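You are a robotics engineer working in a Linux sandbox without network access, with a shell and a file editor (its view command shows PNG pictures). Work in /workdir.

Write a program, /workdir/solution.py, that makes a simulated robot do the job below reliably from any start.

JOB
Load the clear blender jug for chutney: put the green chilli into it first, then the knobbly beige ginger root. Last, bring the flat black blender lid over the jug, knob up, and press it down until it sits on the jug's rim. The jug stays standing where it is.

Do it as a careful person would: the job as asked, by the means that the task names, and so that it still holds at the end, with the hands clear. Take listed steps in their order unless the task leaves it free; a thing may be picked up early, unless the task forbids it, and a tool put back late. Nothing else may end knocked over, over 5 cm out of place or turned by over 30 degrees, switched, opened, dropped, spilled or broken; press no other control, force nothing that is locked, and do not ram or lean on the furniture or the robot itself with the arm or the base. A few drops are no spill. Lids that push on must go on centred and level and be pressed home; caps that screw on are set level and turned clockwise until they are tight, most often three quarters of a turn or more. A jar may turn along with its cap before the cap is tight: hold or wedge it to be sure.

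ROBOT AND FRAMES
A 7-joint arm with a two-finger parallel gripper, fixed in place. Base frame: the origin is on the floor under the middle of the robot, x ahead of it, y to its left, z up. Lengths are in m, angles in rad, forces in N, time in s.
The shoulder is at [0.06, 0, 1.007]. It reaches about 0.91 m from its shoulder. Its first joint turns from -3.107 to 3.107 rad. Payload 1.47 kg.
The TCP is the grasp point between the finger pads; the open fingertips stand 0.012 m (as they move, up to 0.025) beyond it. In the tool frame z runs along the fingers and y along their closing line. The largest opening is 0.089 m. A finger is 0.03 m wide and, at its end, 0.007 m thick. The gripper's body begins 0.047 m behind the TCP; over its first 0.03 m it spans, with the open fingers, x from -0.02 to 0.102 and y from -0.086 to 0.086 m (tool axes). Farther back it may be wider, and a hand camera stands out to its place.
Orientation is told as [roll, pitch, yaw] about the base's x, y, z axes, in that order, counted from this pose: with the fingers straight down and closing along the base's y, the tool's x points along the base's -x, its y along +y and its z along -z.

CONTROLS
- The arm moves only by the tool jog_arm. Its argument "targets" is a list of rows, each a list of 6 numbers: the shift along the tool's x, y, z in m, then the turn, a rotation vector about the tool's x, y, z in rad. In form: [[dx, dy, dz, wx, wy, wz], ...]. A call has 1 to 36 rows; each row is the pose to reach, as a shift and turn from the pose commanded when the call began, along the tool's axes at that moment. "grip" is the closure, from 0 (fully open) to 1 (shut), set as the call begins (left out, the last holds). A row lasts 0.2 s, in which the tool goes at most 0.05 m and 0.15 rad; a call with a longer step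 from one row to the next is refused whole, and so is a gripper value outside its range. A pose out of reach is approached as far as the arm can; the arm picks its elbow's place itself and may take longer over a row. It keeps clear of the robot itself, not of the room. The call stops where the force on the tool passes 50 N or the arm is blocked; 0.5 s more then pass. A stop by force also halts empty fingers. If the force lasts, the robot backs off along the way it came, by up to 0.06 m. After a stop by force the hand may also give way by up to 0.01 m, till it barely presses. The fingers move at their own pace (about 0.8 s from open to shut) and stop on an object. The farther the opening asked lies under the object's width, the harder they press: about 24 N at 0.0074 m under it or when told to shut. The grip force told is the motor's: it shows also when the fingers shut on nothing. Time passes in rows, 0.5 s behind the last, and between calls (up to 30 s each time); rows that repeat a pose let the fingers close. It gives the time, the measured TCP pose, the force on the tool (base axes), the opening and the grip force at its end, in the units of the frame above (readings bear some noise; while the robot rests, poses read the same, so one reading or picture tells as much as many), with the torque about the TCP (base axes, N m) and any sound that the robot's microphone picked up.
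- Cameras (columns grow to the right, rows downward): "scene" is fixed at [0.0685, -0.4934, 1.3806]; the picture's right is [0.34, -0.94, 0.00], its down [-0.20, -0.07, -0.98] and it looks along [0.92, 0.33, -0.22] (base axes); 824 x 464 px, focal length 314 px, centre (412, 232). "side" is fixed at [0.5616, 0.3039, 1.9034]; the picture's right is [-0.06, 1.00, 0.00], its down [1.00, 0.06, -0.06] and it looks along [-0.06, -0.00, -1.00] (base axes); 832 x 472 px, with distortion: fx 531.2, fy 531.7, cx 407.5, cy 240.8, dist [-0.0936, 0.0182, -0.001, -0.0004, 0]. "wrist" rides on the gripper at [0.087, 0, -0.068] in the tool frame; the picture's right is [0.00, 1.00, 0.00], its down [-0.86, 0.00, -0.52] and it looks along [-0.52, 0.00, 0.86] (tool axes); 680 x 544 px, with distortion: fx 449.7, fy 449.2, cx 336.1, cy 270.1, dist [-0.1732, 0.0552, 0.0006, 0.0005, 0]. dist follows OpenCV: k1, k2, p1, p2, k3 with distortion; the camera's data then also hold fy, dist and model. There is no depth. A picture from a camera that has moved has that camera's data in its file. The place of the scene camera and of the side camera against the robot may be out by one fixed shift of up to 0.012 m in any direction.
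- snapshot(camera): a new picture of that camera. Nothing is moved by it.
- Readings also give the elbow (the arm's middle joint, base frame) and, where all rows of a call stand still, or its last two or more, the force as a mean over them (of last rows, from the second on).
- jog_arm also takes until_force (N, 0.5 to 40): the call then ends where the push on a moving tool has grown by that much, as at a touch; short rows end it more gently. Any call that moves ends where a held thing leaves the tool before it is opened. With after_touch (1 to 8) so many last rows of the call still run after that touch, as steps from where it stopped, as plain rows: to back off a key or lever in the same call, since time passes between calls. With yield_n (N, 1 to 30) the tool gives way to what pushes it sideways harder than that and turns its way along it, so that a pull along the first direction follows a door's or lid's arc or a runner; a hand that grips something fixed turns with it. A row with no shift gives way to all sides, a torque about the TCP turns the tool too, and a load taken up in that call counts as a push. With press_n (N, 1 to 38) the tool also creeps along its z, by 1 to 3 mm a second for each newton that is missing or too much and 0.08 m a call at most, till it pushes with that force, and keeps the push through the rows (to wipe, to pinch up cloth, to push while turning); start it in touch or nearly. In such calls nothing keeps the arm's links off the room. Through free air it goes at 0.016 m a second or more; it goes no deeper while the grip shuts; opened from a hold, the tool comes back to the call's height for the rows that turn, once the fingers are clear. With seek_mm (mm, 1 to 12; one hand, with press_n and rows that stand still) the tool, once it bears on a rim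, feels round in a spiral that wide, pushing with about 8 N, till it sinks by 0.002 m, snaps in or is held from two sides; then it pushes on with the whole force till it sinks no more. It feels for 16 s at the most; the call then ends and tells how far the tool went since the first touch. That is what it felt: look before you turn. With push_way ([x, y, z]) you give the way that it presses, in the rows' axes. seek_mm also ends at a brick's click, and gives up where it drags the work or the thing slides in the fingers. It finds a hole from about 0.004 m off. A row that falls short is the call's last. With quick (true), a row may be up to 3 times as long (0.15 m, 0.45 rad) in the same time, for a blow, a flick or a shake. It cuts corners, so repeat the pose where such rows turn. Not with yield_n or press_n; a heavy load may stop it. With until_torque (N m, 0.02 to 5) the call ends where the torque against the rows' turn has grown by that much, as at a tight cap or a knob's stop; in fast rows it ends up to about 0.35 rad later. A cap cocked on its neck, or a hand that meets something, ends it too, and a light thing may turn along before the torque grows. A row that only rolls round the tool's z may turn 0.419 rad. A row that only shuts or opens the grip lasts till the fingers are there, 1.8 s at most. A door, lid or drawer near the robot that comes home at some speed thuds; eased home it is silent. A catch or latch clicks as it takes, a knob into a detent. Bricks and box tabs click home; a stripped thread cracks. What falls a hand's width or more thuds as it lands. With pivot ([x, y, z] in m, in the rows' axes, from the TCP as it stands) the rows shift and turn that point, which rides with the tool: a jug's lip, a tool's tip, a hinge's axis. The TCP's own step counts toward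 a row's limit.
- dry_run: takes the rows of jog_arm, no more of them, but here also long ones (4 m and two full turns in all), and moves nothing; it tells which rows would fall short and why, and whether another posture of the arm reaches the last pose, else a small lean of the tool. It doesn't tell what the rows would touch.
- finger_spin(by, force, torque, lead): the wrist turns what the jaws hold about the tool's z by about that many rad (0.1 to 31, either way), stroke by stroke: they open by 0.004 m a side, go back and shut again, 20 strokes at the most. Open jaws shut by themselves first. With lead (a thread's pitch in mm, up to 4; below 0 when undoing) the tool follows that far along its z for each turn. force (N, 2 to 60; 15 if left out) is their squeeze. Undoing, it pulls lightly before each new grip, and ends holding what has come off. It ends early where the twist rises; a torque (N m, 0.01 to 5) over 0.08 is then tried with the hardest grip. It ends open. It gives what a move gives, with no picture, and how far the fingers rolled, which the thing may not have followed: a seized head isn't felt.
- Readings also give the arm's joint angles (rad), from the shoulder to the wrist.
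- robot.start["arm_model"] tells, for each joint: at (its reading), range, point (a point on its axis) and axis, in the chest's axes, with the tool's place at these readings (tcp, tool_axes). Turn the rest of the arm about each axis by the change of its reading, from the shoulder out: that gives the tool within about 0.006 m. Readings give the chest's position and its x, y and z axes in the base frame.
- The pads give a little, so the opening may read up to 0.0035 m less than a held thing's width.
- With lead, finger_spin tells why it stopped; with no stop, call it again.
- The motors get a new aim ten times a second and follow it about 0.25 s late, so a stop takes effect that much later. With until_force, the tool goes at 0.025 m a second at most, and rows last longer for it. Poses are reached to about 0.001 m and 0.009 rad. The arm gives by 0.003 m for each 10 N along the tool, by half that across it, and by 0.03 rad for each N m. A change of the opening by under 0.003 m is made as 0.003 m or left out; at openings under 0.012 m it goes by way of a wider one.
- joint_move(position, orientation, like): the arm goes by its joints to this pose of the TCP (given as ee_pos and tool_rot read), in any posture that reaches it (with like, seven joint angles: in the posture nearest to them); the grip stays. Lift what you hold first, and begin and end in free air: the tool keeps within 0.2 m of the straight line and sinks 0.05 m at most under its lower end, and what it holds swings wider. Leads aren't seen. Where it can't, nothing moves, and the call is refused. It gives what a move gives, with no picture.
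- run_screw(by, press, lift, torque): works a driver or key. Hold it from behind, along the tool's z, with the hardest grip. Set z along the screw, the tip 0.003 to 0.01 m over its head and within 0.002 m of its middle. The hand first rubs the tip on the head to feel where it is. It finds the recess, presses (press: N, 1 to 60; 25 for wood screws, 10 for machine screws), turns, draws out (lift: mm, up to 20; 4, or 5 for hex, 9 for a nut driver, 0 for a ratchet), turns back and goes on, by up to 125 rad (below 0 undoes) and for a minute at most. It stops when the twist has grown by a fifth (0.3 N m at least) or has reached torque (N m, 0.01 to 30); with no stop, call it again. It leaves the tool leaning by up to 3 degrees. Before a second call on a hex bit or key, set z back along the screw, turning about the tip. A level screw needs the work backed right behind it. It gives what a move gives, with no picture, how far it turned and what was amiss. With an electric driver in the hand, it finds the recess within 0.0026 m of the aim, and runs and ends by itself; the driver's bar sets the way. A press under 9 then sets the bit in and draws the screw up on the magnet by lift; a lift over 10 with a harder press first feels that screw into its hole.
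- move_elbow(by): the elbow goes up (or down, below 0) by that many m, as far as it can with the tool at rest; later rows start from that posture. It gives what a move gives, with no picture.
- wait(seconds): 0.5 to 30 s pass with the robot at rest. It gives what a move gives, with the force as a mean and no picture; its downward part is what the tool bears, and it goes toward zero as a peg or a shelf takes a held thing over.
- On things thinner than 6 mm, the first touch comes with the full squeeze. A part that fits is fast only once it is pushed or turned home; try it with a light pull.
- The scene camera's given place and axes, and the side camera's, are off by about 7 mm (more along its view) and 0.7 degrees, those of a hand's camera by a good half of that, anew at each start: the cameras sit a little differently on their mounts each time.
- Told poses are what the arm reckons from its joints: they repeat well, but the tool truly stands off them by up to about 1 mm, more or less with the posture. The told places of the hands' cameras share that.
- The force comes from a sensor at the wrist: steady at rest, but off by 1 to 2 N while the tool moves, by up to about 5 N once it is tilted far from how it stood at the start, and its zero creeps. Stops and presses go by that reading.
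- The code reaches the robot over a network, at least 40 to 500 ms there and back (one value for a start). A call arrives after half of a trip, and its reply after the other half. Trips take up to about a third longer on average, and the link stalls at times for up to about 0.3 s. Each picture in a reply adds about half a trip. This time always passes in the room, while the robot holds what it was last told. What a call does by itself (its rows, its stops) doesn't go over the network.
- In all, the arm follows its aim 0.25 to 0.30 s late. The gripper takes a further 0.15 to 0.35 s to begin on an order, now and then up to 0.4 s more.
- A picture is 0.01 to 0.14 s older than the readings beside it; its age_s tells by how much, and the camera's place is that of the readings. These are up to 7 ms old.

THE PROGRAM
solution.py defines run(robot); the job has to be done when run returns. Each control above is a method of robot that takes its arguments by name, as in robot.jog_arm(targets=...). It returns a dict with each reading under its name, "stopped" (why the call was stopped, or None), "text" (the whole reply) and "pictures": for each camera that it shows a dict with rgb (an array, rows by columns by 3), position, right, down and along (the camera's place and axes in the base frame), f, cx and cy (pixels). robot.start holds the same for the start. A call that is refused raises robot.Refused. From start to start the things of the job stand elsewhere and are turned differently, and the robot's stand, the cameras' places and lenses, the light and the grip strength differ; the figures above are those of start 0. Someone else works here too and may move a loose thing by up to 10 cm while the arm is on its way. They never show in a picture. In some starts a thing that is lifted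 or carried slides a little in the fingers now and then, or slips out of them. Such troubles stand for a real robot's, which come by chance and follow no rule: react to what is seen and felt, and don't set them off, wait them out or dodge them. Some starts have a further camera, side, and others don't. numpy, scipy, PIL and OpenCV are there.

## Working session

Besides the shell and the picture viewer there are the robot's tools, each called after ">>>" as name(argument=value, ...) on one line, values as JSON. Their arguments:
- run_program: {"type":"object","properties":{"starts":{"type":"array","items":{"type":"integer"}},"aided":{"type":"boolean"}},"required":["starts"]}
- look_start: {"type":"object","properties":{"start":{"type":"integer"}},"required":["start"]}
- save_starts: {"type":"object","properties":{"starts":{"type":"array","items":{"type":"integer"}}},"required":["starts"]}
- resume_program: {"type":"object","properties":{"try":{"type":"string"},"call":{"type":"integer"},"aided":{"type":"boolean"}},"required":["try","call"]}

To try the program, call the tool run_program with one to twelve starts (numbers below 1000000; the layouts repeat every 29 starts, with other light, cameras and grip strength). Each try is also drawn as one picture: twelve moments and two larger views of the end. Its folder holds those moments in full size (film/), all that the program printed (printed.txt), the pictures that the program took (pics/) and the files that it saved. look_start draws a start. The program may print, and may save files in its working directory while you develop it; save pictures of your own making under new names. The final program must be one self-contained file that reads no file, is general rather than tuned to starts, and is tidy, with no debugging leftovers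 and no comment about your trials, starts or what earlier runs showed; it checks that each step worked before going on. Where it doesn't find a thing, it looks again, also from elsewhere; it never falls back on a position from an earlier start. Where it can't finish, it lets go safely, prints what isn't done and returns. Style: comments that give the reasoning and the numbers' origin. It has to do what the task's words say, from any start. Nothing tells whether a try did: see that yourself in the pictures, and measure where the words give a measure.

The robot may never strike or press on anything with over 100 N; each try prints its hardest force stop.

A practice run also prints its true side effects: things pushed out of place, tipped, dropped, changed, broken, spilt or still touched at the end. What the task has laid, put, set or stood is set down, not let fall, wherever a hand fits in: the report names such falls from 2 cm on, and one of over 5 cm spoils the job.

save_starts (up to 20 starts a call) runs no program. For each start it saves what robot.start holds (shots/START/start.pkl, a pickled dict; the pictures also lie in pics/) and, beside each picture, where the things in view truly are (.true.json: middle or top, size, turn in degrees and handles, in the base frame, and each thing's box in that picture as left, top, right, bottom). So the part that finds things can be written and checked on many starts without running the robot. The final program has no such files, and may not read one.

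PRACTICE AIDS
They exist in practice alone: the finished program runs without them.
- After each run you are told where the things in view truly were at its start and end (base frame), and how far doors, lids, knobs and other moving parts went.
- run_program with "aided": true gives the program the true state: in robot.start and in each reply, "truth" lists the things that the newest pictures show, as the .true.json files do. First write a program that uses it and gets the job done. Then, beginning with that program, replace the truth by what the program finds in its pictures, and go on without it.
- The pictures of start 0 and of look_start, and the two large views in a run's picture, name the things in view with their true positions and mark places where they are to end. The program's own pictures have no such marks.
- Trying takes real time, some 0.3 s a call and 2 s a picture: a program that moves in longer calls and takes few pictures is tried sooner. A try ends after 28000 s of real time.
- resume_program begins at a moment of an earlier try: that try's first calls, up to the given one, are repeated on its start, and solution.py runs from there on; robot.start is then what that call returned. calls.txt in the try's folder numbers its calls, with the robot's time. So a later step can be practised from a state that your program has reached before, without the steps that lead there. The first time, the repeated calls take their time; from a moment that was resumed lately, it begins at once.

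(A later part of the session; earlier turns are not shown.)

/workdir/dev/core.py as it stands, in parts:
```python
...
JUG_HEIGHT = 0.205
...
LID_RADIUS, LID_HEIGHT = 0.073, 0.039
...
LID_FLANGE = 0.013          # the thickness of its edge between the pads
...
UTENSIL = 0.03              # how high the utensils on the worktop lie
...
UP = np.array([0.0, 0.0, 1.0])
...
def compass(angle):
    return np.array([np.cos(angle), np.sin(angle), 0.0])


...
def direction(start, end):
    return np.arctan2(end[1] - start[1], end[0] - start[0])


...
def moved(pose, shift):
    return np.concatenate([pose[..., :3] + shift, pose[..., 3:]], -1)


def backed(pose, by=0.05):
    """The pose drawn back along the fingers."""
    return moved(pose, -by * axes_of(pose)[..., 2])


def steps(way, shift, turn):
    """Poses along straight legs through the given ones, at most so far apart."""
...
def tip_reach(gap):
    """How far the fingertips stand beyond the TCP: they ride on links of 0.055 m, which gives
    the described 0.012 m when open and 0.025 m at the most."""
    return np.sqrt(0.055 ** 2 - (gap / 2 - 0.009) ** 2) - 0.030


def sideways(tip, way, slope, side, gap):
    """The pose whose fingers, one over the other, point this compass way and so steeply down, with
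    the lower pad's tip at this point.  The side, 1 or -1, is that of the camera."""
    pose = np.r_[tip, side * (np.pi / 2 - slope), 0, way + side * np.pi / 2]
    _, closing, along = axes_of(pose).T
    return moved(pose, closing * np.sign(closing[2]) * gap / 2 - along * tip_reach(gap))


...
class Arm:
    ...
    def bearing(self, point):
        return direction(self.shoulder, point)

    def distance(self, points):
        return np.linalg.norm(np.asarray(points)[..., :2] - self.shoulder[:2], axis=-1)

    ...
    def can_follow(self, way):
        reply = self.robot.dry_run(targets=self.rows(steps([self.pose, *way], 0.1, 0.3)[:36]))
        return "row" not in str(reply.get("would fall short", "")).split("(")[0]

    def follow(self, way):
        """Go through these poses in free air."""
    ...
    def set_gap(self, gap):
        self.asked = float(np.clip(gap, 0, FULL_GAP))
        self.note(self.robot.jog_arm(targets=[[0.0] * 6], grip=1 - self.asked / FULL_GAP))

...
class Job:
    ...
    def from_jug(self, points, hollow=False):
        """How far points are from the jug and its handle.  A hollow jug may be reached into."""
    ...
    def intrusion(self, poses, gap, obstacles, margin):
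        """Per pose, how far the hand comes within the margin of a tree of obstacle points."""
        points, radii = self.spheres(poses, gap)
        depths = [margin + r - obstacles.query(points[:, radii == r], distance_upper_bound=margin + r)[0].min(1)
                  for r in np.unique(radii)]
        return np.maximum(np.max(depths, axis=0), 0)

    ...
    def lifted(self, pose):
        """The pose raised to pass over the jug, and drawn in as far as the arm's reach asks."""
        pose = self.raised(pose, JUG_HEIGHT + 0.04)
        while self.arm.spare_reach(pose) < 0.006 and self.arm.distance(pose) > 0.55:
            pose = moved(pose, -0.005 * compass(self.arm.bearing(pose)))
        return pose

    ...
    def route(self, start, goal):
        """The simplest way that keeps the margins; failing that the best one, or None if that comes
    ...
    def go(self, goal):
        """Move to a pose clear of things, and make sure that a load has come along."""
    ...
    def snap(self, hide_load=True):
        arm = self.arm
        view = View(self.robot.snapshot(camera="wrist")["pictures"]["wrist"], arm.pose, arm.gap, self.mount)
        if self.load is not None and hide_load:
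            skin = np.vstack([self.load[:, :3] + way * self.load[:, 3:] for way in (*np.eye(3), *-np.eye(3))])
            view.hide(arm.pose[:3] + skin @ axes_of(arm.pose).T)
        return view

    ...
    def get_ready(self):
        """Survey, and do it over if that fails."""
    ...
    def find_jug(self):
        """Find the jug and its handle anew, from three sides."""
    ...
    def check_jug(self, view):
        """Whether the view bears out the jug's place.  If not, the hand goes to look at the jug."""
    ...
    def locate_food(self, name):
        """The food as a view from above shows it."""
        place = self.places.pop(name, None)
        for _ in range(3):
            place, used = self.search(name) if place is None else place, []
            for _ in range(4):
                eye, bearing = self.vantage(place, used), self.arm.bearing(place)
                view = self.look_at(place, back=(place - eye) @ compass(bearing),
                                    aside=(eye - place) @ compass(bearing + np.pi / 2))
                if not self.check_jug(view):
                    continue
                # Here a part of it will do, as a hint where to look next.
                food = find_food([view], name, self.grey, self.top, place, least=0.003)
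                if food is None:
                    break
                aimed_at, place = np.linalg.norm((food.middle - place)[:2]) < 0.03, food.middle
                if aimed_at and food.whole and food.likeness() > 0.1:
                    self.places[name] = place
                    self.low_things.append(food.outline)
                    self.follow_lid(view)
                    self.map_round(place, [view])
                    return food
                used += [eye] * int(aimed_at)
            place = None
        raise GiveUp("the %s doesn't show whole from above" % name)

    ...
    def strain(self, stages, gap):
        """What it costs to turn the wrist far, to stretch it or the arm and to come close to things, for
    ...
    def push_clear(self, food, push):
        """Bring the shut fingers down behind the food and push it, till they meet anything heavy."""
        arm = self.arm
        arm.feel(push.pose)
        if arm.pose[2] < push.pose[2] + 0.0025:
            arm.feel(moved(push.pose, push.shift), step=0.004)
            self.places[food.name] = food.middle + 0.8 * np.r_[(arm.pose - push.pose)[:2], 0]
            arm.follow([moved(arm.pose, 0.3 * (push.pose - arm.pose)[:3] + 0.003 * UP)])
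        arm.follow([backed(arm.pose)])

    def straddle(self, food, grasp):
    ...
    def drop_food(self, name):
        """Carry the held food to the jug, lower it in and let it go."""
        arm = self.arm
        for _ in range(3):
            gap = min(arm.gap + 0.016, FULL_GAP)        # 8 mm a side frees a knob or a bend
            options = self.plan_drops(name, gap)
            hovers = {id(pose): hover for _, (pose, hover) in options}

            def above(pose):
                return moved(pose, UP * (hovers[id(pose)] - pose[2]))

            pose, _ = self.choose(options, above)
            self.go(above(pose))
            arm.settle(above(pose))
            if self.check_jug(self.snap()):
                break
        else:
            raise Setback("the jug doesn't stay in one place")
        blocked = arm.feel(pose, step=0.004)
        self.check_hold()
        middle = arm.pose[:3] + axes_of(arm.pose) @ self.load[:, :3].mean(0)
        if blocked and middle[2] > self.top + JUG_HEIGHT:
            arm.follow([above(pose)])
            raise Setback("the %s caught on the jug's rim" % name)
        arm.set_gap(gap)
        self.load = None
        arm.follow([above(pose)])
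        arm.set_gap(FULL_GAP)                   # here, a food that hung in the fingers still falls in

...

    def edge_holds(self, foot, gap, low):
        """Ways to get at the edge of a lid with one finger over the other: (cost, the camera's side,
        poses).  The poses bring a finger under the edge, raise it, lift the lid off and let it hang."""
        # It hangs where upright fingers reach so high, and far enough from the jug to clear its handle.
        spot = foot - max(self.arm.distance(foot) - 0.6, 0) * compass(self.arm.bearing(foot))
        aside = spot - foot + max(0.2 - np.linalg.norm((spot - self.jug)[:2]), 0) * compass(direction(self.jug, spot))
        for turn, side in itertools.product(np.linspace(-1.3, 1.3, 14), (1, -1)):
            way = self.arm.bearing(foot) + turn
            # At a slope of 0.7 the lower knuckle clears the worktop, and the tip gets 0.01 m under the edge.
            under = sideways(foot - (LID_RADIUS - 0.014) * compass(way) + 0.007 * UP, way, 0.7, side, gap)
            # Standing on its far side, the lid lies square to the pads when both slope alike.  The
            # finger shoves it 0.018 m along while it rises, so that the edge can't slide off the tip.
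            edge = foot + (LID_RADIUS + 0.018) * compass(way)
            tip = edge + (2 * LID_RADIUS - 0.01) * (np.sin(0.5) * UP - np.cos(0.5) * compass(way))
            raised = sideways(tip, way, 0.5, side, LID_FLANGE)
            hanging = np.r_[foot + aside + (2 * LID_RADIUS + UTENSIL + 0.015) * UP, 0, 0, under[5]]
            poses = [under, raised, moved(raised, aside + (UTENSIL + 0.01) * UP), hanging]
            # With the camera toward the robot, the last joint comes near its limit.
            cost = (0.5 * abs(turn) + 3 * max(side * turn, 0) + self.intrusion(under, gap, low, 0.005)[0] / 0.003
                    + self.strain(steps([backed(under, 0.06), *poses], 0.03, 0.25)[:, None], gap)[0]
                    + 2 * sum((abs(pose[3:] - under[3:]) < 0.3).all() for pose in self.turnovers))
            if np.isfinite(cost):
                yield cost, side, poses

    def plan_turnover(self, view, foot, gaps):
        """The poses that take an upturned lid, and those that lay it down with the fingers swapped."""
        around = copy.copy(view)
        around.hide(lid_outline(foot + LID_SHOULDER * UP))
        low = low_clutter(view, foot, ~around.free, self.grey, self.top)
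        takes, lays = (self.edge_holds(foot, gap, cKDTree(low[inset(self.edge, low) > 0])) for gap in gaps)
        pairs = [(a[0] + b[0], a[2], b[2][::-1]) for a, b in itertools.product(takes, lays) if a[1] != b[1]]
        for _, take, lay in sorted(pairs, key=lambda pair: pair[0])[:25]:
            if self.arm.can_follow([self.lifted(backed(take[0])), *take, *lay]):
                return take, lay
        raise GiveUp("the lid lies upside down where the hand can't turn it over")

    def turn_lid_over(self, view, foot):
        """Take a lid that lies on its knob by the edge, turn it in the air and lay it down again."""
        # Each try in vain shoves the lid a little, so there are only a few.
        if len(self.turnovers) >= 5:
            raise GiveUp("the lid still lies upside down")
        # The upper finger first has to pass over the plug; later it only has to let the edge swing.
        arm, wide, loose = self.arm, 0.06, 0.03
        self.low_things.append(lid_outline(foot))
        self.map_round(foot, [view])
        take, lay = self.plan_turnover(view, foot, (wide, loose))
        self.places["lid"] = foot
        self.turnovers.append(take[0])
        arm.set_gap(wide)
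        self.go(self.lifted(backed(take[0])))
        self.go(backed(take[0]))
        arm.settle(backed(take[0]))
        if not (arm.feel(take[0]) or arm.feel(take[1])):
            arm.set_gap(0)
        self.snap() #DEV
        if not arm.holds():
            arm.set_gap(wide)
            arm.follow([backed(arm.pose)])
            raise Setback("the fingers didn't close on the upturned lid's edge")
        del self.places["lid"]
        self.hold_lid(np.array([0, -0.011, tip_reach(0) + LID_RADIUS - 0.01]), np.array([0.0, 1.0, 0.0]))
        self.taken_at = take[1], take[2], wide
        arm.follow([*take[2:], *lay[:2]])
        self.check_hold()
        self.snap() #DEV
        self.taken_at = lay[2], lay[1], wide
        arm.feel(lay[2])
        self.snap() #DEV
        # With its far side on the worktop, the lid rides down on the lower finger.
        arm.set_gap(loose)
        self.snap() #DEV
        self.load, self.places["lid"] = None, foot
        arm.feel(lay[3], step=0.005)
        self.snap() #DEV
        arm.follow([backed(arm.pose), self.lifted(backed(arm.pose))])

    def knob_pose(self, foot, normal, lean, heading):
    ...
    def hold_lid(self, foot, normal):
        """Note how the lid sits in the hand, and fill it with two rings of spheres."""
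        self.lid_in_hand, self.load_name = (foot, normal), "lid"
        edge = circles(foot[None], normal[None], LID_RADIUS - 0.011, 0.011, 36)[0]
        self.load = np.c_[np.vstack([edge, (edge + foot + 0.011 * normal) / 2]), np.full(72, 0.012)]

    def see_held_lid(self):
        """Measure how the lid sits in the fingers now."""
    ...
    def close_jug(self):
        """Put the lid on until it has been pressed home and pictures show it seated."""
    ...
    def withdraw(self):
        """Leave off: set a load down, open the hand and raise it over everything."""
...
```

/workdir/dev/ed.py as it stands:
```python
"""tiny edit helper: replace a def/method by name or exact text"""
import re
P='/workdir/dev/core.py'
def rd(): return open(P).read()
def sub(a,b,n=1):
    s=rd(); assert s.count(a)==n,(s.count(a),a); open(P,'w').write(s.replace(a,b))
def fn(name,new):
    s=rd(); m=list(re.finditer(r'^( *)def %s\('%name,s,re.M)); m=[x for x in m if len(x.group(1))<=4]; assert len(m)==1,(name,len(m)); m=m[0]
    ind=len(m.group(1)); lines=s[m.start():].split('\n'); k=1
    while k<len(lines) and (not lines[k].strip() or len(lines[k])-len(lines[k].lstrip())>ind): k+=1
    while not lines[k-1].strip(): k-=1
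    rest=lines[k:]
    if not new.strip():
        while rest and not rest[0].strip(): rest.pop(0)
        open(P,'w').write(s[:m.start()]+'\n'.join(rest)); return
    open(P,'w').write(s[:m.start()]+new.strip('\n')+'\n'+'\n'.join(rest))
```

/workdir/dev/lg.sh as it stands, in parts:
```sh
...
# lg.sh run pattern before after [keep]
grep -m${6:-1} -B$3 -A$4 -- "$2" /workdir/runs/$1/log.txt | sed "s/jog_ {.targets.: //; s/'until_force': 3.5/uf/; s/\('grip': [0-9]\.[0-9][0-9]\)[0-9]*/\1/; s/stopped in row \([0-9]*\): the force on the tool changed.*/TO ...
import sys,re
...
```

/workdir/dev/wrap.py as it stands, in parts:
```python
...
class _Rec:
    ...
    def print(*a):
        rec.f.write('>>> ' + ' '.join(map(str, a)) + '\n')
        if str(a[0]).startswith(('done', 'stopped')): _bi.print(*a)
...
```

```bash
cd /workdir && cp dev/core.py dev/core_flipdev.py && cat > dev/e18.py <<'E'
from ed import *
s=rd(); open(P,'w').write(''.join(l for l in s.splitlines(True) if '#DEV' not in l))
fn('edge_holds','''
    def edge_holds(self, foot, gap, low):
        """Ways to get at the edge of a lid with one finger over the other: (cost, the camera's side,
        poses).  The poses bring a finger under the edge, raise it, lift the lid off and let it hang."""
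        # It hangs where upright fingers reach so high, and far enough from the jug to clear its handle.
        spot = foot - max(self.arm.distance(foot) - 0.6, 0) * compass(self.arm.bearing(foot))
        spot += max(0.2 - np.linalg.norm((spot - self.jug)[:2]), 0) * compass(direction(self.jug, spot))
        for turn, side in itertools.product(np.linspace(-1.3, 1.3, 14), (1, -1)):
            way = self.arm.bearing(foot) + turn
            ahead = compass(way)
            # At a slope of 0.7 the lower knuckle clears the worktop, and the tip gets 0.01 m under the edge.
            under = sideways(foot - (LID_RADIUS - 0.014) * ahead + 0.007 * UP, way, 0.7, side, gap)
            # Standing on its far side, the lid lies square to the pads when both slope alike.  The
            # finger shoves it 0.018 m along while it rises, so that the edge can't slide off the tip.
            far = foot + (LID_RADIUS + 0.018) * ahead
            tip = far + (2 * LID_RADIUS - 0.01) * (np.sin(0.5) * UP - np.cos(0.5) * ahead)
            raised = sideways(tip, way, 0.5, side, LID_FLANGE)
            hanging = np.r_[spot + (2 * LID_RADIUS + UTENSIL + 0.015) * UP, 0, 0, under[5]]
            poses = [under, raised, moved(raised, spot - foot + (UTENSIL + 0.01) * UP), hanging]
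            # Tilted and shoved, its middle ends 0.035 m ahead; the jug's handle begins 0.07 m up.
            in_way = (max(LID_RADIUS - self.from_jug(foot + 0.035 * ahead + 0.07 * UP), 0)
                      + self.intrusion(under, gap, low, 0.005)[0])
            # With the camera toward the robot, the last joint comes near its limit.
            cost = (0.5 * abs(turn) + 3 * max(side * turn, 0) + in_way / 0.003
                    + self.strain(steps([backed(under, 0.06), *poses], 0.03, 0.25)[:, None], gap)[0]
                    + 2 * sum((abs(pose[3:] - under[3:]) < 0.3).all() for pose in self.turnovers))
            if np.isfinite(cost):
                yield cost, side, poses
''')
sub('''        self.hold_lid(np.array([0, -0.011, tip_reach(0) + LID_RADIUS - 0.01]), np.array([0.0, 1.0, 0.0]))
''','''        # Its edge lies between the pads, 0.01 m deep.
        self.hold_lid(np.array([0, -0.011, tip_reach(0) + LID_RADIUS - 0.01]), np.array([0.0, 1.0, 0.0]))
''')
sub('''        for _ in range(4):
            rim = self.jug + UP * JUG_HEIGHT
''','''        for attempt in range(4):
            rim = self.jug + UP * JUG_HEIGHT
''')
sub('''            self.check_jug(self.snap())
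            self.see_held_lid()
''','''            # One view may overlook a shift of up to 8 mm, so a second miss calls for three.
            if self.check_jug(self.snap()) and attempt == 1:
                self.find_jug()
            self.see_held_lid()
''')
E
cd dev && python3 e18.py && cd .. && awk 'length>115' dev/core.py; cat > dev/hook_off.py <<'E'


def run(robot):
    job = Job(robot); job.get_ready(); job.find_jug()
    rnd = np.random.default_rng(int(abs(job.jug[0]) * 1e5))
    off = rnd.uniform(0.006, 0.008) * compass(rnd.uniform(0, 6.28)); print('OFF', off, job.jug)
    job.jug = job.jug + off
    _find = job.find_jug
    def find():
        _find(); print('FOUND', job.jug, job.load is not None)
    job.find_jug = find
    try:
        job.close_jug(); print('done')
    except GiveUp as e:
        job.withdraw(); print('stopped', e)
E
cat dev/core.py dev/hook_off.py dev/wrap.py > solution.py
```

```text
(no output)
```

>>> run_program(starts=[130,133,134,138,142,145], aided=true)

```text
start 130: the program ran to its end; ended at 110 s after 73 calls; force stops 0; side effects: none; picture: runs/070_start130/film.png
truly, at the start (base frame, m): chilli middle [0.544, 0.245, 0.81], turned -13.0 degrees; blender jug middle [0.467, 0.476, 0.903], turned 144.0 degrees; ginger root middle [0.169, 0.521, 0.814], turned -45.0 degrees; blender lid middle [0.67, 0.074, 0.819], turned 41.0 degrees
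truly, at the end (base frame, m): chilli middle [0.544, 0.245, 0.81], turned -13.0 degrees; blender jug middle [0.467, 0.476, 0.903], turned 144.0 degrees; ginger root middle [0.169, 0.521, 0.814], turned -45.0 degrees; blender lid middle [0.487, 0.462, 1.012], turned 85.0 degrees; right burner knob middle [0.574, 0.611, 0.881], turned to 0.0 degrees (shut 0.0, open 170.0); tongs middle [0.735, 0.347, 0.815], turned -42.0 degrees; oil spoon middle [0.718, 0.435, 0.807], turned 127.0 degrees
truly, parts that move: right burner knob turns from 0 (shut) to 170 (open) degrees: 0 at the start, 0 to 0 on the way, 0 at the end; middle burner knob turns from 0 (shut) to 170 (open) degrees: 0 at the start, 0 to 0 on the way, 0 at the end; top right drawers drawer slides from 0 (shut) to 475 (open) mm: 0 at the start, 0 to 0 on the way, 0 at the end; right pot cupboard door turns from 0 (shut) to 108 (open) degrees: 0 at the start, 0 to 0 on the way, 0 at the end
done

start 133: the program ran to its end; ended at 109 s after 73 calls; force stops 0; side effects: none; picture: runs/070_start133/film.png
truly, at the start (base frame, m): chilli middle [0.611, 0.32, 0.81], turned 40.0 degrees; blender jug middle [0.482, 0.442, 0.903], turned -134.0 degrees; ginger root middle [0.363, 0.531, 0.814], turned 160.0 degrees; blender lid middle [0.685, 0.093, 0.819], turned -67.0 degrees
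truly, at the end (base frame, m): chilli middle [0.611, 0.32, 0.81], turned 40.0 degrees; blender jug middle [0.482, 0.442, 0.903], turned -134.0 degrees; ginger root middle [0.363, 0.531, 0.814], turned 160.0 degrees; blender lid middle [0.499, 0.46, 1.012], turned -29.0 degrees; right burner knob middle [0.575, 0.611, 0.881], turned to 0.0 degrees (shut 0.0, open 170.0); tongs middle [0.735, 0.346, 0.815], turned -42.0 degrees; oil spoon middle [0.718, 0.435, 0.807], turned 127.0 degrees
truly, parts that move: right burner knob turns from 0 (shut) to 170 (open) degrees: 0 at the start, 0 to 0 on the way, 0 at the end; middle burner knob turns from 0 (shut) to 170 (open) degrees: 0 at the start, 0 to 0 on the way, 0 at the end; top right drawers drawer slides from 0 (shut) to 475 (open) mm: 0 at the start, 0 to 0 on the way, 0 at the end; second right drawers drawer slides from 0 (shut) to 475 (open) mm: 0 at the start, 0 to 0 on the way, 0 at the end; kitchen scale tare button slides from 0 (shut) to 2 (open) mm: -0 at the start, -0 to -0 on the way, -0 at the end; right pot cupboard door turns from 0 (shut) to 108 (open) degrees: 0 at the start, 0 to 0 on the way, 0 at the end
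done

start 134: the program ran to its end; ended at 104 s after 71 calls; force stops 0; side effects: none; picture: runs/070_start134/film.png
truly, at the start (base frame, m): chilli middle [0.404, 0.336, 0.81], turned -14.0 degrees; blender jug middle [0.626, 0.308, 0.903], turned -45.0 degrees; ginger root middle [0.465, 0.436, 0.814], turned -119.0 degrees; blender lid middle [0.73, 0.119, 0.819], turned -51.0 degrees
truly, at the end (base frame, m): chilli middle [0.404, 0.336, 0.81], turned -14.0 degrees; blender jug middle [0.626, 0.308, 0.903], turned -45.0 degrees; ginger root middle [0.465, 0.436, 0.814], turned -119.0 degrees; blender lid middle [0.609, 0.326, 1.012], turned -31.0 degrees; tongs middle [0.806, 0.276, 0.815], turned -42.0 degrees; oil spoon middle [0.788, 0.364, 0.807], turned 127.0 degrees; right burner knob middle [0.645, 0.54, 0.881], turned to 0.0 degrees (shut 0.0, open 170.0)
truly, parts that move: right burner knob turns from 0 (shut) to 170 (open) degrees: 0 at the start, 0 to 0 on the way, 0 at the end; middle burner knob turns from 0 (shut) to 170 (open) degrees: 0 at the start, 0 to 0 on the way, 0 at the end; top right drawers drawer slides from 0 (shut) to 475 (open) mm: 0 at the start, 0 to 0 on the way, 0 at the end; spice rack drawer slides from 0 (shut) to 70 (open) mm: 0 at the start, 0 to 0 on the way, 0 at the end; right pot cupboard door turns from 0 (shut) to 108 (open) degrees: 0 at the start, 0 to 0 on the way, 0 at the end
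done

start 138: the program ran to its end; ended at 127 s after 84 calls; force stops 0; side effects: none; picture: runs/070_start138/film.png
truly, at the start (base frame, m): chilli middle [0.462, 0.29, 0.81], turned 165.0 degrees; blender jug middle [0.555, 0.379, 0.903], turned -45.0 degrees; ginger root middle [0.3, 0.407, 0.814], turned 175.0 degrees; blender lid middle [0.668, 0.101, 0.819], turned -16.0 degrees
truly, at the end (base frame, m): chilli middle [0.462, 0.29, 0.81], turned 165.0 degrees; blender jug middle [0.555, 0.379, 0.903], turned -45.0 degrees; ginger root middle [0.3, 0.407, 0.814], turned 175.0 degrees; blender lid middle [0.536, 0.396, 1.012], turned 22.0 degrees; tongs middle [0.735, 0.347, 0.815], turned -42.0 degrees; oil spoon middle [0.718, 0.435, 0.807], turned 127.0 degrees; right burner knob middle [0.574, 0.611, 0.881], turned to 0.0 degrees (shut 0.0, open 170.0); paprika jar middle [0.944, 0.386, 1.045], turned -135.0 degrees
truly, parts that move: right burner knob turns from 0 (shut) to 170 (open) degrees: 0 at the start, 0 to 0 on the way, 0 at the end; top right drawers drawer slides from 0 (shut) to 475 (open) mm: 0 at the start, 0 to 0 on the way, 0 at the end
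done

start 142: the program ran to its end; ended at 113 s after 72 calls; force stops 0; side effects: none; picture: runs/070_start142/film.png
truly, at the start (base frame, m): chilli middle [0.372, 0.265, 0.81], turned 156.0 degrees; blender jug middle [0.519, 0.323, 0.903], turned -44.0 degrees; ginger root middle [0.228, 0.561, 0.814], turned 84.0 degrees; blender lid middle [0.678, 0.015, 0.819], turned 93.0 degrees
truly, at the end (base frame, m): chilli middle [0.372, 0.265, 0.81], turned 156.0 degrees; blender jug middle [0.519, 0.323, 0.903], turned -44.0 degrees; ginger root middle [0.228, 0.561, 0.814], turned 84.0 degrees; blender lid middle [0.503, 0.342, 1.012], turned 128.0 degrees; tongs middle [0.735, 0.276, 0.815], turned -42.0 degrees; right burner knob middle [0.574, 0.54, 0.881], turned to 0.0 degrees (shut 0.0, open 170.0); oil spoon middle [0.718, 0.364, 0.807], turned 127.0 degrees
truly, parts that move: right burner knob turns from 0 (shut) to 170 (open) degrees: 0 at the start, 0 to 0 on the way, 0 at the end; middle burner knob turns from 0 (shut) to 170 (open) degrees: 0 at the start, 0 to 0 on the way, 0 at the end; top right drawers drawer slides from 0 (shut) to 475 (open) mm: 0 at the start, 0 to 0 on the way, 0 at the end; second right drawers drawer slides from 0 (shut) to 475 (open) mm: 0 at the start, 0 to 0 on the way, 0 at the end; right pot cupboard door turns from 0 (shut) to 108 (open) degrees: 0 at the start, 0 to 0 on the way, 0 at the end; kitchen scale tare button slides from 0 (shut) to 2 (open) mm: -0 at the start, -0 to -0 on the way, -0 at the end
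done

start 145: the program ran to its end; ended at 116 s after 74 calls; force stops 0; side effects: none; picture: runs/070_start145/film.png
truly, at the start (base frame, m): chilli middle [0.745, 0.221, 0.81], turned -31.0 degrees; blender jug middle [0.626, 0.379, 0.903], turned -45.0 degrees; ginger root middle [0.441, 0.494, 0.814], turned 120.0 degrees; blender lid middle [0.651, 0.137, 0.819], turned 133.0 degrees
truly, at the end (base frame, m): chilli middle [0.745, 0.221, 0.81], turned -31.0 degrees; blender jug middle [0.626, 0.379, 0.903], turned -45.0 degrees; ginger root middle [0.441, 0.494, 0.814], turned 120.0 degrees; blender lid middle [0.607, 0.396, 1.012], turned 156.0 degrees; tongs middle [0.806, 0.347, 0.815], turned -42.0 degrees; oil spoon middle [0.788, 0.435, 0.807], turned 127.0 degrees; right burner knob middle [0.645, 0.611, 0.881], turned to 0.0 degrees (shut 0.0, open 170.0)
truly, parts that move: right burner knob turns from 0 (shut) to 170 (open) degrees: 0 at the start, 0 to 0 on the way, 0 at the end; top right drawers drawer slides from 0 (shut) to 475 (open) mm: 0 at the start, 0 to 0 on the way, 0 at the end; right pot cupboard door turns from 0 (shut) to 108 (open) degrees: 0 at the start, 0 to 0 on the way, 0 at the end; middle burner knob turns from 0 (shut) to 170 (open) degrees: 0 at the start, 0 to 0 on the way, 0 at the end
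done
```

```bash
cd /workdir && cp dev/core_v12.py solution.py; for d in runs/070*; do echo == $d; grep '>>>' $d/log.txt | cut -c1-130; done
```

```text
== runs/070_start130
>>> OFF [-0.00097297 -0.00744298  0.        ] [0.48648791 0.46229024 0.80071059]
>>> the lid's plug didn't go in
>>> the lid's plug didn't go in
>>> FOUND [0.48720099 0.46285002 0.80071059] True
>>> the lid sits on the jug's rim
>>> done
== runs/070_start133
>>> OFF [-0.00626552  0.00122902  0.        ] [0.49961822 0.45906388 0.79940001]
>>> the lid's plug didn't go in
>>> the lid's plug didn't go in
>>> FOUND [0.50058782 0.45952499 0.79940001] True
>>> the lid sits on the jug's rim
>>> done
== runs/070_start134
>>> OFF [-0.00666083  0.00132317  0.        ] [0.60779482 0.32490074 0.80081133]
>>> the lid's plug didn't go in
>>> the lid's plug didn't go in
>>> FOUND [0.60775802 0.32517376 0.80081133] True
>>> the lid sits on the jug's rim
>>> done
== runs/070_start138
>>> OFF [-0.00504549 -0.00477341  0.        ] [0.53623462 0.39610199 0.8002427 ]
>>> the lid isn't where it was
>>> the lid's plug didn't go in
>>> the lid's plug didn't go in
>>> FOUND [0.53655761 0.39630624 0.8002427 ] True
>>> the lid sits on the jug's rim
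>>> done
== runs/070_start142
>>> OFF [-0.00071829  0.00782794  0.        ] [0.50102478 0.33996069 0.80144329]
>>> the lid's plug didn't go in
>>> the lid's plug didn't go in
>>> FOUND [0.50133468 0.3408333  0.80144329] True
>>> the lid sits on the jug's rim
>>> done
== runs/070_start145
>>> OFF [-0.00053154  0.00764928  0.        ] [0.607564   0.39688509 0.80039639]
>>> the lid's plug didn't go in
>>> the lid's plug didn't go in
>>> FOUND [0.60778209 0.39705344 0.80039639] True
>>> the lid sits on the jug's rim
>>> done
```

```bash
cd /workdir && cat dev/core.py dev/hook_flip2.py dev/wrap.py > solution.py
```

```text
(no output)
```

>>> run_program(starts=[130,136,146,147], aided=true)

```text
start 130: the program ran to its end; ended at 291 s after 153 calls; force stops 0; side effects: none; picture: runs/071_start130/film.png
truly, at the start (base frame, m): chilli middle [0.544, 0.245, 0.81], turned -13.0 degrees; blender jug middle [0.467, 0.476, 0.903], turned 144.0 degrees; ginger root middle [0.169, 0.521, 0.814], turned -45.0 degrees; blender lid middle [0.67, 0.074, 0.819], turned 41.0 degrees
truly, at the end (base frame, m): chilli middle [0.503, 0.451, 0.852], turned 30.0 degrees; blender jug middle [0.467, 0.476, 0.903], turned 144.0 degrees; ginger root middle [0.481, 0.469, 0.848], turned -157.0 degrees; blender lid middle [0.485, 0.461, 1.012], turned 61.0 degrees; right burner knob middle [0.574, 0.611, 0.881], turned to 0.0 degrees (shut 0.0, open 170.0); tongs middle [0.735, 0.347, 0.815], turned -42.0 degrees; oil spoon middle [0.718, 0.435, 0.807], turned 127.0 degrees
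truly, parts that move: right burner knob turns from 0 (shut) to 170 (open) degrees: 0 at the start, 0 to 0 on the way, 0 at the end; right pot cupboard door turns from 0 (shut) to 108 (open) degrees: 0 at the start, 0 to 0 on the way, 0 at the end; middle burner knob turns from 0 (shut) to 170 (open) degrees: 0 at the start, 0 to 0 on the way, 0 at the end; left burner knob turns from 0 (shut) to 170 (open) degrees: 0 at the start, 0 to 0 on the way, 0 at the end; left pot cupboard door turns from 0 (shut) to 108 (open) degrees: 0 at the start, 0 to 0 on the way, 0 at the end; top right drawers drawer slides from 0 (shut) to 475 (open) mm: 0 at the start, 0 to 0 on the way, 0 at the end
done

start 136: the program ran to its end; ended at 344 s after 154 calls; force stops 0; side effects: none; picture: runs/071_start136/film.png
truly, at the start (base frame, m): chilli middle [0.486, 0.14, 0.81], turned 158.0 degrees; blender jug middle [0.555, 0.308, 0.903], turned -45.0 degrees; ginger root middle [0.407, 0.441, 0.814], turned 72.0 degrees; blender lid middle [0.676, -0.028, 0.819], turned 46.0 degrees
truly, at the end (base frame, m): chilli middle [0.542, 0.341, 0.85], turned -159.0 degrees; blender jug middle [0.555, 0.308, 0.903], turned -45.0 degrees; ginger root middle [0.535, 0.32, 0.855], turned 27.0 degrees; blender lid middle [0.536, 0.326, 1.012], turned 43.0 degrees; tongs middle [0.735, 0.276, 0.815], turned -42.0 degrees; oil spoon middle [0.718, 0.364, 0.807], turned 127.0 degrees; right burner knob middle [0.574, 0.54, 0.881], turned to 0.0 degrees (shut 0.0, open 170.0)
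truly, parts that move: right burner knob turns from 0 (shut) to 170 (open) degrees: 0 at the start, 0 to 0 on the way, 0 at the end; middle burner knob turns from 0 (shut) to 170 (open) degrees: 0 at the start, 0 to 0 on the way, 0 at the end; right pot cupboard door turns from 0 (shut) to 108 (open) degrees: 0 at the start, 0 to 0 on the way, 0 at the end; left pot cupboard door turns from 0 (shut) to 108 (open) degrees: 0 at the start, 0 to 0 on the way, 0 at the end; top right drawers drawer slides from 0 (shut) to 475 (open) mm: 0 at the start, 0 to 0 on the way, 0 at the end; second right drawers drawer slides from 0 (shut) to 475 (open) mm: 0 at the start, 0 to 0 on the way, 0 at the end
done

start 146: the program ran to its end; ended at 448 s after 233 calls; force stops 0; side effects: none; picture: runs/071_start146/film.png
truly, at the start (base frame, m): chilli middle [0.471, 0.412, 0.81], turned 110.0 degrees; blender jug middle [0.626, 0.308, 0.903], turned -45.0 degrees; ginger root middle [0.209, 0.479, 0.814], turned -54.0 degrees; blender lid middle [0.74, 0.07, 0.819], turned 136.0 degrees
truly, at the end (base frame, m): chilli middle [0.609, 0.344, 0.853], turned -5.0 degrees; blender jug middle [0.612, 0.315, 0.903], turned -59.0 degrees; ginger root middle [0.581, 0.338, 0.852], turned -82.0 degrees; blender lid middle [0.598, 0.337, 1.012], turned 130.0 degrees; tongs middle [0.806, 0.276, 0.815], turned -42.0 degrees; right burner knob middle [0.645, 0.54, 0.881], turned to 0.0 degrees (shut 0.0, open 170.0); oil spoon middle [0.788, 0.364, 0.807], turned 127.0 degrees
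truly, parts that move: right burner knob turns from 0 (shut) to 170 (open) degrees: 0 at the start, 0 to 0 on the way, 0 at the end; middle burner knob turns from 0 (shut) to 170 (open) degrees: 0 at the start, 0 to 0 on the way, 0 at the end; left pot cupboard door turns from 0 (shut) to 108 (open) degrees: 0 at the start, 0 to 0 on the way, 0 at the end; left burner knob turns from 0 (shut) to 170 (open) degrees: 0 at the start, 0 to 0 on the way, 0 at the end; top right drawers drawer slides from 0 (shut) to 475 (open) mm: 0 at the start, 0 to 0 on the way, 0 at the end; kitchen scale tare button slides from 0 (shut) to 2 (open) mm: -0 at the start, -0 to -0 on the way, -0 at the end; second right drawers drawer slides from 0 (shut) to 475 (open) mm: 0 at the start, 0 to 0 on the way, 0 at the end; right pot cupboard door turns from 0 (shut) to 108 (open) degrees: 0 at the start, 0 to 0 on the way, 0 at the end
done

start 147: the program ran to its end; ended at 451 s after 202 calls; force stops 0; side effects: none; picture: runs/071_start147/film.png
truly, at the start (base frame, m): chilli middle [0.565, 0.205, 0.81], turned -151.0 degrees; blender jug middle [0.563, 0.395, 0.903], turned -47.0 degrees; ginger root middle [0.3, 0.508, 0.814], turned -71.0 degrees; blender lid middle [0.713, 0.142, 0.819], turned -160.0 degrees
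truly, at the end (base frame, m): chilli middle [0.555, 0.404, 0.851], turned -180.0 degrees; blender jug middle [0.563, 0.395, 0.903], turned -47.0 degrees; ginger root middle [0.541, 0.427, 0.849], turned -165.0 degrees; blender lid middle [0.546, 0.413, 1.012], turned -90.0 degrees; tongs middle [0.81, 0.35, 0.815], turned -44.0 degrees; right burner knob middle [0.645, 0.611, 0.881], turned to 0.0 degrees (shut 0.0, open 170.0)
truly, parts that move: right burner knob turns from 0 (shut) to 170 (open) degrees: 0 at the start, 0 to 0 on the way, 0 at the end; right pot cupboard door turns from 0 (shut) to 108 (open) degrees: 0 at the start, 0 to 0 on the way, 0 at the end; middle burner knob turns from 0 (shut) to 170 (open) degrees: 0 at the start, 0 to 0 on the way, 0 at the end; left pot cupboard door turns from 0 (shut) to 108 (open) degrees: 0 at the start, 0 to 0 on the way, 0 at the end; left burner knob turns from 0 (shut) to 170 (open) degrees: 0 at the start, 0 to 0 on the way, 0 at the end; top right drawers drawer slides from 0 (shut) to 475 (open) mm: 0 at the start, 0 to 0 on the way, 0 at the end; second right drawers drawer slides from 0 (shut) to 475 (open) mm: 0 at the start, 0 to 0 on the way, 0 at the end; spice rack drawer slides from 0 (shut) to 70 (open) mm: 0 at the start, 0 to 0 on the way, 0 at the end
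done
```

```bash
cd /workdir && cp dev/core_v12.py solution.py; for d in runs/071*; do echo == $d; sed -n '/SETUP spot/,$p' $d/log.txt | grep '>>>' | cut -c1-110; done
```

```text
== runs/071_start130
>>> SETUP spot [0.49097502 0.33255452 0.80082092] 0.1296707689703317
>>> SETUP the lid isn't where it was
>>> SETUP spot [0.51843321 0.28150173 0.80082092] 0.18346712128100104
>>> a move was stopped: stopped in row 5: the held thing left the tool; the commanded pose is now the measured
>>> SETUP over
>>> the lid lay upside down and had to be turned over
>>> the lid sits on the jug's rim
>>> done
== runs/071_start136
>>> SETUP spot [0.58254408 0.1375097  0.80060477] 0.19478093306134528
>>> SETUP the fingers didn't close on the upturned lid's edge
>>> SETUP there is no clear way for the hand
>>> SETUP there is no clear way for the hand
>>> SETUP there is no clear way for the hand
>>> SETUP over
>>> the lid sits on the jug's rim
>>> done
== runs/071_start146
>>> SETUP spot [0.64703533 0.14320832 0.79915284] 0.18471967120295735
>>> SETUP a move was stopped: stopped in row 3: the held thing left the tool; the commanded pose is now the me
>>> SETUP spot [0.60946499 0.19496615 0.79915284] 0.1284217351069053
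>>> the jug may have been moved
>>> SETUP the arm fell short of a pose
>>> SETUP the fingers didn't close on the upturned lid's edge
>>> SETUP the fingers didn't close on the upturned lid's edge
>>> SETUP the fingers didn't close on the upturned lid's edge
>>> SETUP over
>>> the lid sits on the jug's rim
>>> done
== runs/071_start147
>>> SETUP spot [0.58759952 0.23993775 0.80064177] 0.1764325773900637
>>> SETUP the arm fell short of a pose
>>> SETUP the lid lay upside down and had to be turned over
>>> SETUP the fingers didn't close on the upturned lid's edge
>>> SETUP over
>>> the lid lay upside down and had to be turned over
>>> the lid sits on the jug's rim
>>> done
```

```bash
cd /workdir && F='s/chi\[[^ ]* //; s/gin\[[^ ]* //; s/F\[[^ ]* //; s/.targets.: //'; echo 136; grep -m1 -B5 -A5 'no clear way' runs/071_start136/log.txt | sed "$F" | cut -c1-150;  echo 146; grep -m1 -B7 'fell short' runs/071_start146/log.txt | sed "$F" | cut -c1-150; grep snap runs/071_start146/log.txt | grep -o '^[0-9]* \|jug[^ ]*' | paste - - | uniq -f1 | head; echo 147; grep -m1 -B9 'fell short' runs/071_start147/log.txt | sed "$F" | cut -c1-150
```

```text
136
104 jog_ {2} 224.4 [0.5594,0.1507,1.0997] [0.0,0.485,-2.845] gap 0.0884 q[0.4,-0.2,-0.1,2.1,-0.0,0.8,0.0]   
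105 snap   jug[0.555,0.308,0.903]/-45.0/0 lid[0.603,0.162,0.819]/48.0/0
106 dry_ {36} every row is in reach 
107 jog_ {1,'grip': 0.3258426966292135} 229.7 [0.5594,0.1503,1.0997] [0.0,0.487,-2.846] gap 0.0596 q[0.4,-0.2,-0.1,2.1,-0.0,0.8,0.0]   
108 jog_ {29} 236.5 [0.5111,0.1823,1.0859] [-0.869,-0.002,1.365] gap 0.0596 q[-0.3,-0.5,0.7,2.4,-0.4,0.5,2.6]   
>>> SETUP there is no clear way for the hand
109 wait {'seconds': 1.0} 238.5 [0.5111,0.1823,1.086] [-0.869,-0.002,1.365] gap 0.0596 q[-0.3,-0.5,0.7,2.4,-0.4,0.5,2.6]   
110 jog_ {29} 245.2 [0.5598,0.1502,1.1002] [0.003,0.482,-2.852] gap 0.0596 q[0.4,-0.2,-0.1,2.1,-0.0,0.8,0.0]   
111 jog_ {1,'grip': 0.0} 246.9 [0.5599,0.1501,1.1004] [0.002,0.482,-2.852] gap 0.0884 q[0.4,-0.2,-0.1,2.1,-0.0,0.8,0.0]   
112 snap   jug[0.555,0.308,0.903]/-45.0/0 lid[0.603,0.162,0.819]/48.0/0
113 jog_ {2} 250.3 [0.5598,0.1498,1.0993] [0.003,0.482,-2.852] gap 0.0884 q[0.4,-0.2,-0.1,2.1,-0.0,0.8,0.0]   
146
155 jog_ {7} 282.7 [0.5229,0.2269,0.8751] [-0.871,0.003,1.206] gap 0.0595 q[-1.1,-0.8,1.7,2.4,-0.3,0.2,3.1]   
156 jog_ {17,'until_force': 3.5} 286.7 [0.5582,0.2123,0.8417] [-0.869,-0.005,1.204] gap 0.0595 q[-1.3,-0.9,1.9,2.4,0.1,0.0,2.7]   
157 jog_ {14,'until_force': 3.5} 290.2 [0.5665,0.2104,0.8827] [-1.07,0.002,1.211] gap 0.0595 q[-1.2,-1.1,1.8,2.4,0.2,-0.0,2.8]   
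158 jog_ {1,'grip': 1.0} 291.9 [0.5664,0.2105,0.8828] [-1.07,0.004,1.211] gap 0.0 q[-1.2,-1.1,1.8,2.4,0.2,-0.0,2.8]   
159 jog_ {1,'grip': 0.3258426966292135} 293.5 [0.5664,0.2105,0.8828] [-1.07,0.004,1.211] gap 0.0595 q[-1.2,-1.1,1.8,2.4,0.2,-0.0,2.8]   
160 jog_ {3} 294.6 [0.5448,0.2184,0.8951] [-1.07,0.004,1.211] gap 0.0595 q[-1.1,-1.1,1.8,2.5,0.2,0.0,2.8]   
161 jog_ {2} 295.4 [0.5451,0.2183,0.8951] [-1.07,0.004,1.211] gap 0.0595 q[-1.1,-1.1,1.8,2.5,0.2,0.0,2.8]   
>>> SETUP the arm fell short of a pose
3 	jug[0.626,0.308,0.903]/-45.0/0
140 	jug[0.612,0.315,0.903]/-59.0/0
147
90 jog_ {14,'until_force': 3.5} 159.8 [0.5404,0.2436,0.8833] [1.07,0.002,-1.641] gap 0.0597 q[0.8,0.2,-0.1,2.4,-2.0,0.7,0.9]   
91 jog_ {1,'grip': 1.0} 161.6 [0.5407,0.2433,0.8839] [1.068,0.0,-1.641] gap 0.0127 q[0.7,0.2,-0.1,2.4,-2.0,0.7,0.9]   
92 jog_ {36} 169.4 [0.5935,0.2168,0.9917] [-0.002,0.004,1.543] gap 0.0123 q[0.9,0.4,-0.6,1.5,0.2,1.3,1.8]   
93 jog_ {12} 172.6 [0.5489,0.2315,0.9234] [-1.068,-0.005,1.295] gap 0.0123 q[2.1,0.9,-1.5,2.5,-0.3,-0.0,3.1]   
94 jog_ {16,'until_force': 3.5} 176.4 [0.5436,0.2515,0.8834] [-1.079,0.003,1.293] gap 0.0123 q[2.0,1.1,-1.3,2.4,0.3,-0.0,2.7]   
95 jog_ {1,'grip': 0.6629213483146068} 177.6 [0.5437,0.2514,0.8834] [-1.079,0.003,1.293] gap 0.03 q[2.0,1.1,-1.3,2.4,0.3,-0.0,2.7]   
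96 jog_ {11,'until_force': 3.5} 180.4 [0.522,0.2578,0.8354] [-0.869,-0.004,1.295] gap 0.0296 q[2.0,0.9,-1.2,2.4,0.3,0.0,2.6]   
97 jog_ {9} 181.2 [0.5121,0.2599,0.8436] [-0.869,-0.004,1.295] gap 0.0296 q[2.0,0.9,-1.3,2.4,0.3,0.1,2.6]   
98 jog_ {7} 182.8 [0.5089,0.261,0.8759] [-0.869,-0.004,1.295] gap 0.0296 q[2.1,0.7,-1.4,2.4,-0.4,0.1,3.1]   
>>> SETUP the arm fell short of a pose
```

```bash
cd /workdir && cat > dev/e19.py <<'E'
from ed import *
sub('''        for _, take, lay in sorted(pairs, key=lambda pair: pair[0])[:25]:
            if self.arm.can_follow([self.lifted(backed(take[0])), *take, *lay]):
                return take, lay
''','''        self.places["lid"] = foot               # those poses touch it; the way to them must not
        for _, take, lay in sorted(pairs, key=lambda pair: pair[0])[:25]:
            way = self.route(self.arm.pose, backed(take[0]))
            if way is not None and self.arm.can_follow([*way, *take, *lay]):
                return take, lay
''')
sub('''        take, lay = self.plan_turnover(view, foot, (wide, loose))
        self.places["lid"] = foot
        self.turnovers.append(take[0])
        arm.set_gap(wide)
        self.go(self.lifted(backed(take[0])))
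''','''        arm.set_gap(wide)
        take, lay = self.plan_turnover(view, foot, (wide, loose))
        self.turnovers.append(take[0])
''')
sub('''        arm.follow([backed(arm.pose), self.lifted(backed(arm.pose))])
''','''        arm.follow([backed(arm.pose)])
''')
E
cd dev && python3 e19.py && cd .. && diff dev/core_v12.py dev/core.py | grep -c '^>' ; cat dev/core.py dev/hook_flip2.py dev/wrap.py > solution.py
```

```text
101
```

>>> run_program(starts=[136,147,148,152], aided=true)

```text
start 136: the program ran to its end; ended at 397 s after 171 calls; force stops 0; side effects: none; picture: runs/072_start136/film.png
truly, at the start (base frame, m): chilli middle [0.486, 0.14, 0.81], turned 158.0 degrees; blender jug middle [0.555, 0.308, 0.903], turned -45.0 degrees; ginger root middle [0.407, 0.441, 0.814], turned 72.0 degrees; blender lid middle [0.676, -0.028, 0.819], turned 46.0 degrees
truly, at the end (base frame, m): chilli middle [0.545, 0.309, 0.852], turned 173.0 degrees; blender jug middle [0.555, 0.308, 0.903], turned -45.0 degrees; ginger root middle [0.534, 0.339, 0.847], turned -15.0 degrees; blender lid middle [0.536, 0.326, 1.012], turned 74.0 degrees; tongs middle [0.735, 0.276, 0.815], turned -42.0 degrees; oil spoon middle [0.718, 0.364, 0.807], turned 127.0 degrees; right burner knob middle [0.574, 0.54, 0.881], turned to 0.0 degrees (shut 0.0, open 170.0)
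truly, parts that move: right burner knob turns from 0 (shut) to 170 (open) degrees: 0 at the start, 0 to 0 on the way, 0 at the end; middle burner knob turns from 0 (shut) to 170 (open) degrees: 0 at the start, 0 to 0 on the way, 0 at the end; right pot cupboard door turns from 0 (shut) to 108 (open) degrees: 0 at the start, 0 to 0 on the way, 0 at the end; left pot cupboard door turns from 0 (shut) to 108 (open) degrees: 0 at the start, 0 to 0 on the way, 0 at the end; top right drawers drawer slides from 0 (shut) to 475 (open) mm: 0 at the start, 0 to 0 on the way, 0 at the end; second right drawers drawer slides from 0 (shut) to 475 (open) mm: 0 at the start, 0 to 0 on the way, 0 at the end
done

start 147: the program ran to its end; ended at 329 s after 158 calls; force stops 0; side effects: none; picture: runs/072_start147/film.png
truly, at the start (base frame, m): chilli middle [0.565, 0.205, 0.81], turned -151.0 degrees; blender jug middle [0.563, 0.395, 0.903], turned -47.0 degrees; ginger root middle [0.3, 0.508, 0.814], turned -71.0 degrees; blender lid middle [0.713, 0.142, 0.819], turned -160.0 degrees
truly, at the end (base frame, m): chilli middle [0.555, 0.389, 0.856], turned 176.0 degrees; blender jug middle [0.563, 0.395, 0.903], turned -47.0 degrees; ginger root middle [0.537, 0.413, 0.851], turned 163.0 degrees; blender lid middle [0.545, 0.413, 1.012], turned -141.0 degrees; tongs middle [0.806, 0.347, 0.815], turned -42.0 degrees; right burner knob middle [0.645, 0.611, 0.881], turned to 0.0 degrees (shut 0.0, open 170.0)
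truly, parts that move: right burner knob turns from 0 (shut) to 170 (open) degrees: 0 at the start, 0 to 0 on the way, 0 at the end; right pot cupboard door turns from 0 (shut) to 108 (open) degrees: 0 at the start, 0 to 0 on the way, 0 at the end; middle burner knob turns from 0 (shut) to 170 (open) degrees: 0 at the start, 0 to 0 on the way, 0 at the end; left burner knob turns from 0 (shut) to 170 (open) degrees: 0 at the start, 0 to 0 on the way, 0 at the end; left pot cupboard door turns from 0 (shut) to 108 (open) degrees: 0 at the start, 0 to 0 on the way, 0 at the end; top right drawers drawer slides from 0 (shut) to 475 (open) mm: 0 at the start, 0 to 0 on the way, 0 at the end; second right drawers drawer slides from 0 (shut) to 475 (open) mm: 0 at the start, 0 to 0 on the way, 0 at the end; spice rack drawer slides from 0 (shut) to 70 (open) mm: 0 at the start, 0 to 0 on the way, 0 at the end
done

start 148: the program ran to its end; ended at 357 s after 177 calls; force stops 0; side effects: none; picture: runs/072_start148/film.png
truly, at the start (base frame, m): chilli middle [0.619, 0.282, 0.81], turned 143.0 degrees; blender jug middle [0.447, 0.398, 0.903], turned 133.0 degrees; ginger root middle [0.314, 0.58, 0.814], turned 141.0 degrees; blender lid middle [0.633, 0.117, 0.819], turned -48.0 degrees
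truly, at the end (base frame, m): chilli middle [0.48, 0.368, 0.853], turned -162.0 degrees; blender jug middle [0.447, 0.398, 0.903], turned 133.0 degrees; ginger root middle [0.46, 0.391, 0.849], turned -164.0 degrees; blender lid middle [0.464, 0.38, 1.012], turned -53.0 degrees; right burner knob middle [0.574, 0.54, 0.881], turned to 0.0 degrees (shut 0.0, open 170.0); tongs middle [0.746, 0.285, 0.815], turned -49.0 degrees; oil spoon middle [0.718, 0.364, 0.807], turned 127.0 degrees
truly, parts that move: right burner knob turns from 0 (shut) to 170 (open) degrees: 0 at the start, 0 to 0 on the way, 0 at the end; middle burner knob turns from 0 (shut) to 170 (open) degrees: 0 at the start, 0 to 0 on the way, 0 at the end; spice rack drawer slides from 0 (shut) to 70 (open) mm: 0 at the start, 0 to 0 on the way, 0 at the end; left burner knob turns from 0 (shut) to 170 (open) degrees: 0 at the start, 0 to 0 on the way, 0 at the end; top right drawers drawer slides from 0 (shut) to 475 (open) mm: 0 at the start, 0 to 0 on the way, 0 at the end; right pot cupboard door turns from 0 (shut) to 108 (open) degrees: 0 at the start, 0 to 0 on the way, 0 at the end
done

start 152: the program ran to its end; ended at 423 s after 185 calls; force stops 0; side effects: none; picture: runs/072_start152/film.png
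truly, at the start (base frame, m): chilli middle [0.462, 0.26, 0.81], turned 139.0 degrees; blender jug middle [0.59, 0.343, 0.903], turned -45.0 degrees; ginger root middle [0.35, 0.648, 0.814], turned -160.0 degrees; blender lid middle [0.667, 0.083, 0.819], turned 165.0 degrees
truly, at the end (base frame, m): chilli middle [0.581, 0.347, 0.85], turned 171.0 degrees; blender jug middle [0.59, 0.343, 0.903], turned -45.0 degrees; ginger root middle [0.574, 0.375, 0.848], turned 170.0 degrees; blender lid middle [0.572, 0.36, 1.012], turned -179.0 degrees; tongs middle [0.771, 0.311, 0.815], turned -42.0 degrees; oil spoon middle [0.753, 0.4, 0.807], turned 127.0 degrees; right burner knob middle [0.61, 0.575, 0.881], turned to 0.0 degrees (shut 0.0, open 170.0)
truly, parts that move: right burner knob turns from 0 (shut) to 170 (open) degrees: 0 at the start, 0 to 0 on the way, 0 at the end; middle burner knob turns from 0 (shut) to 170 (open) degrees: 0 at the start, 0 to 0 on the way, 0 at the end; left pot cupboard door turns from 0 (shut) to 108 (open) degrees: 0 at the start, 0 to 0 on the way, 0 at the end; right pot cupboard door turns from 0 (shut) to 108 (open) degrees: 0 at the start, 0 to 0 on the way, 0 at the end; left burner knob turns from 0 (shut) to 170 (open) degrees: 0 at the start, 0 to 0 on the way, 0 at the end; top right drawers drawer slides from 0 (shut) to 475 (open) mm: 0 at the start, 0 to 0 on the way, 0 at the end; second right drawers drawer slides from 0 (shut) to 475 (open) mm: 0 at the start, 0 to 0 on the way, 0 at the end; spice rack drawer slides from 0 (shut) to 70 (open) mm: 0 at the start, 0 to 0 on the way, 0 at the end
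done
```

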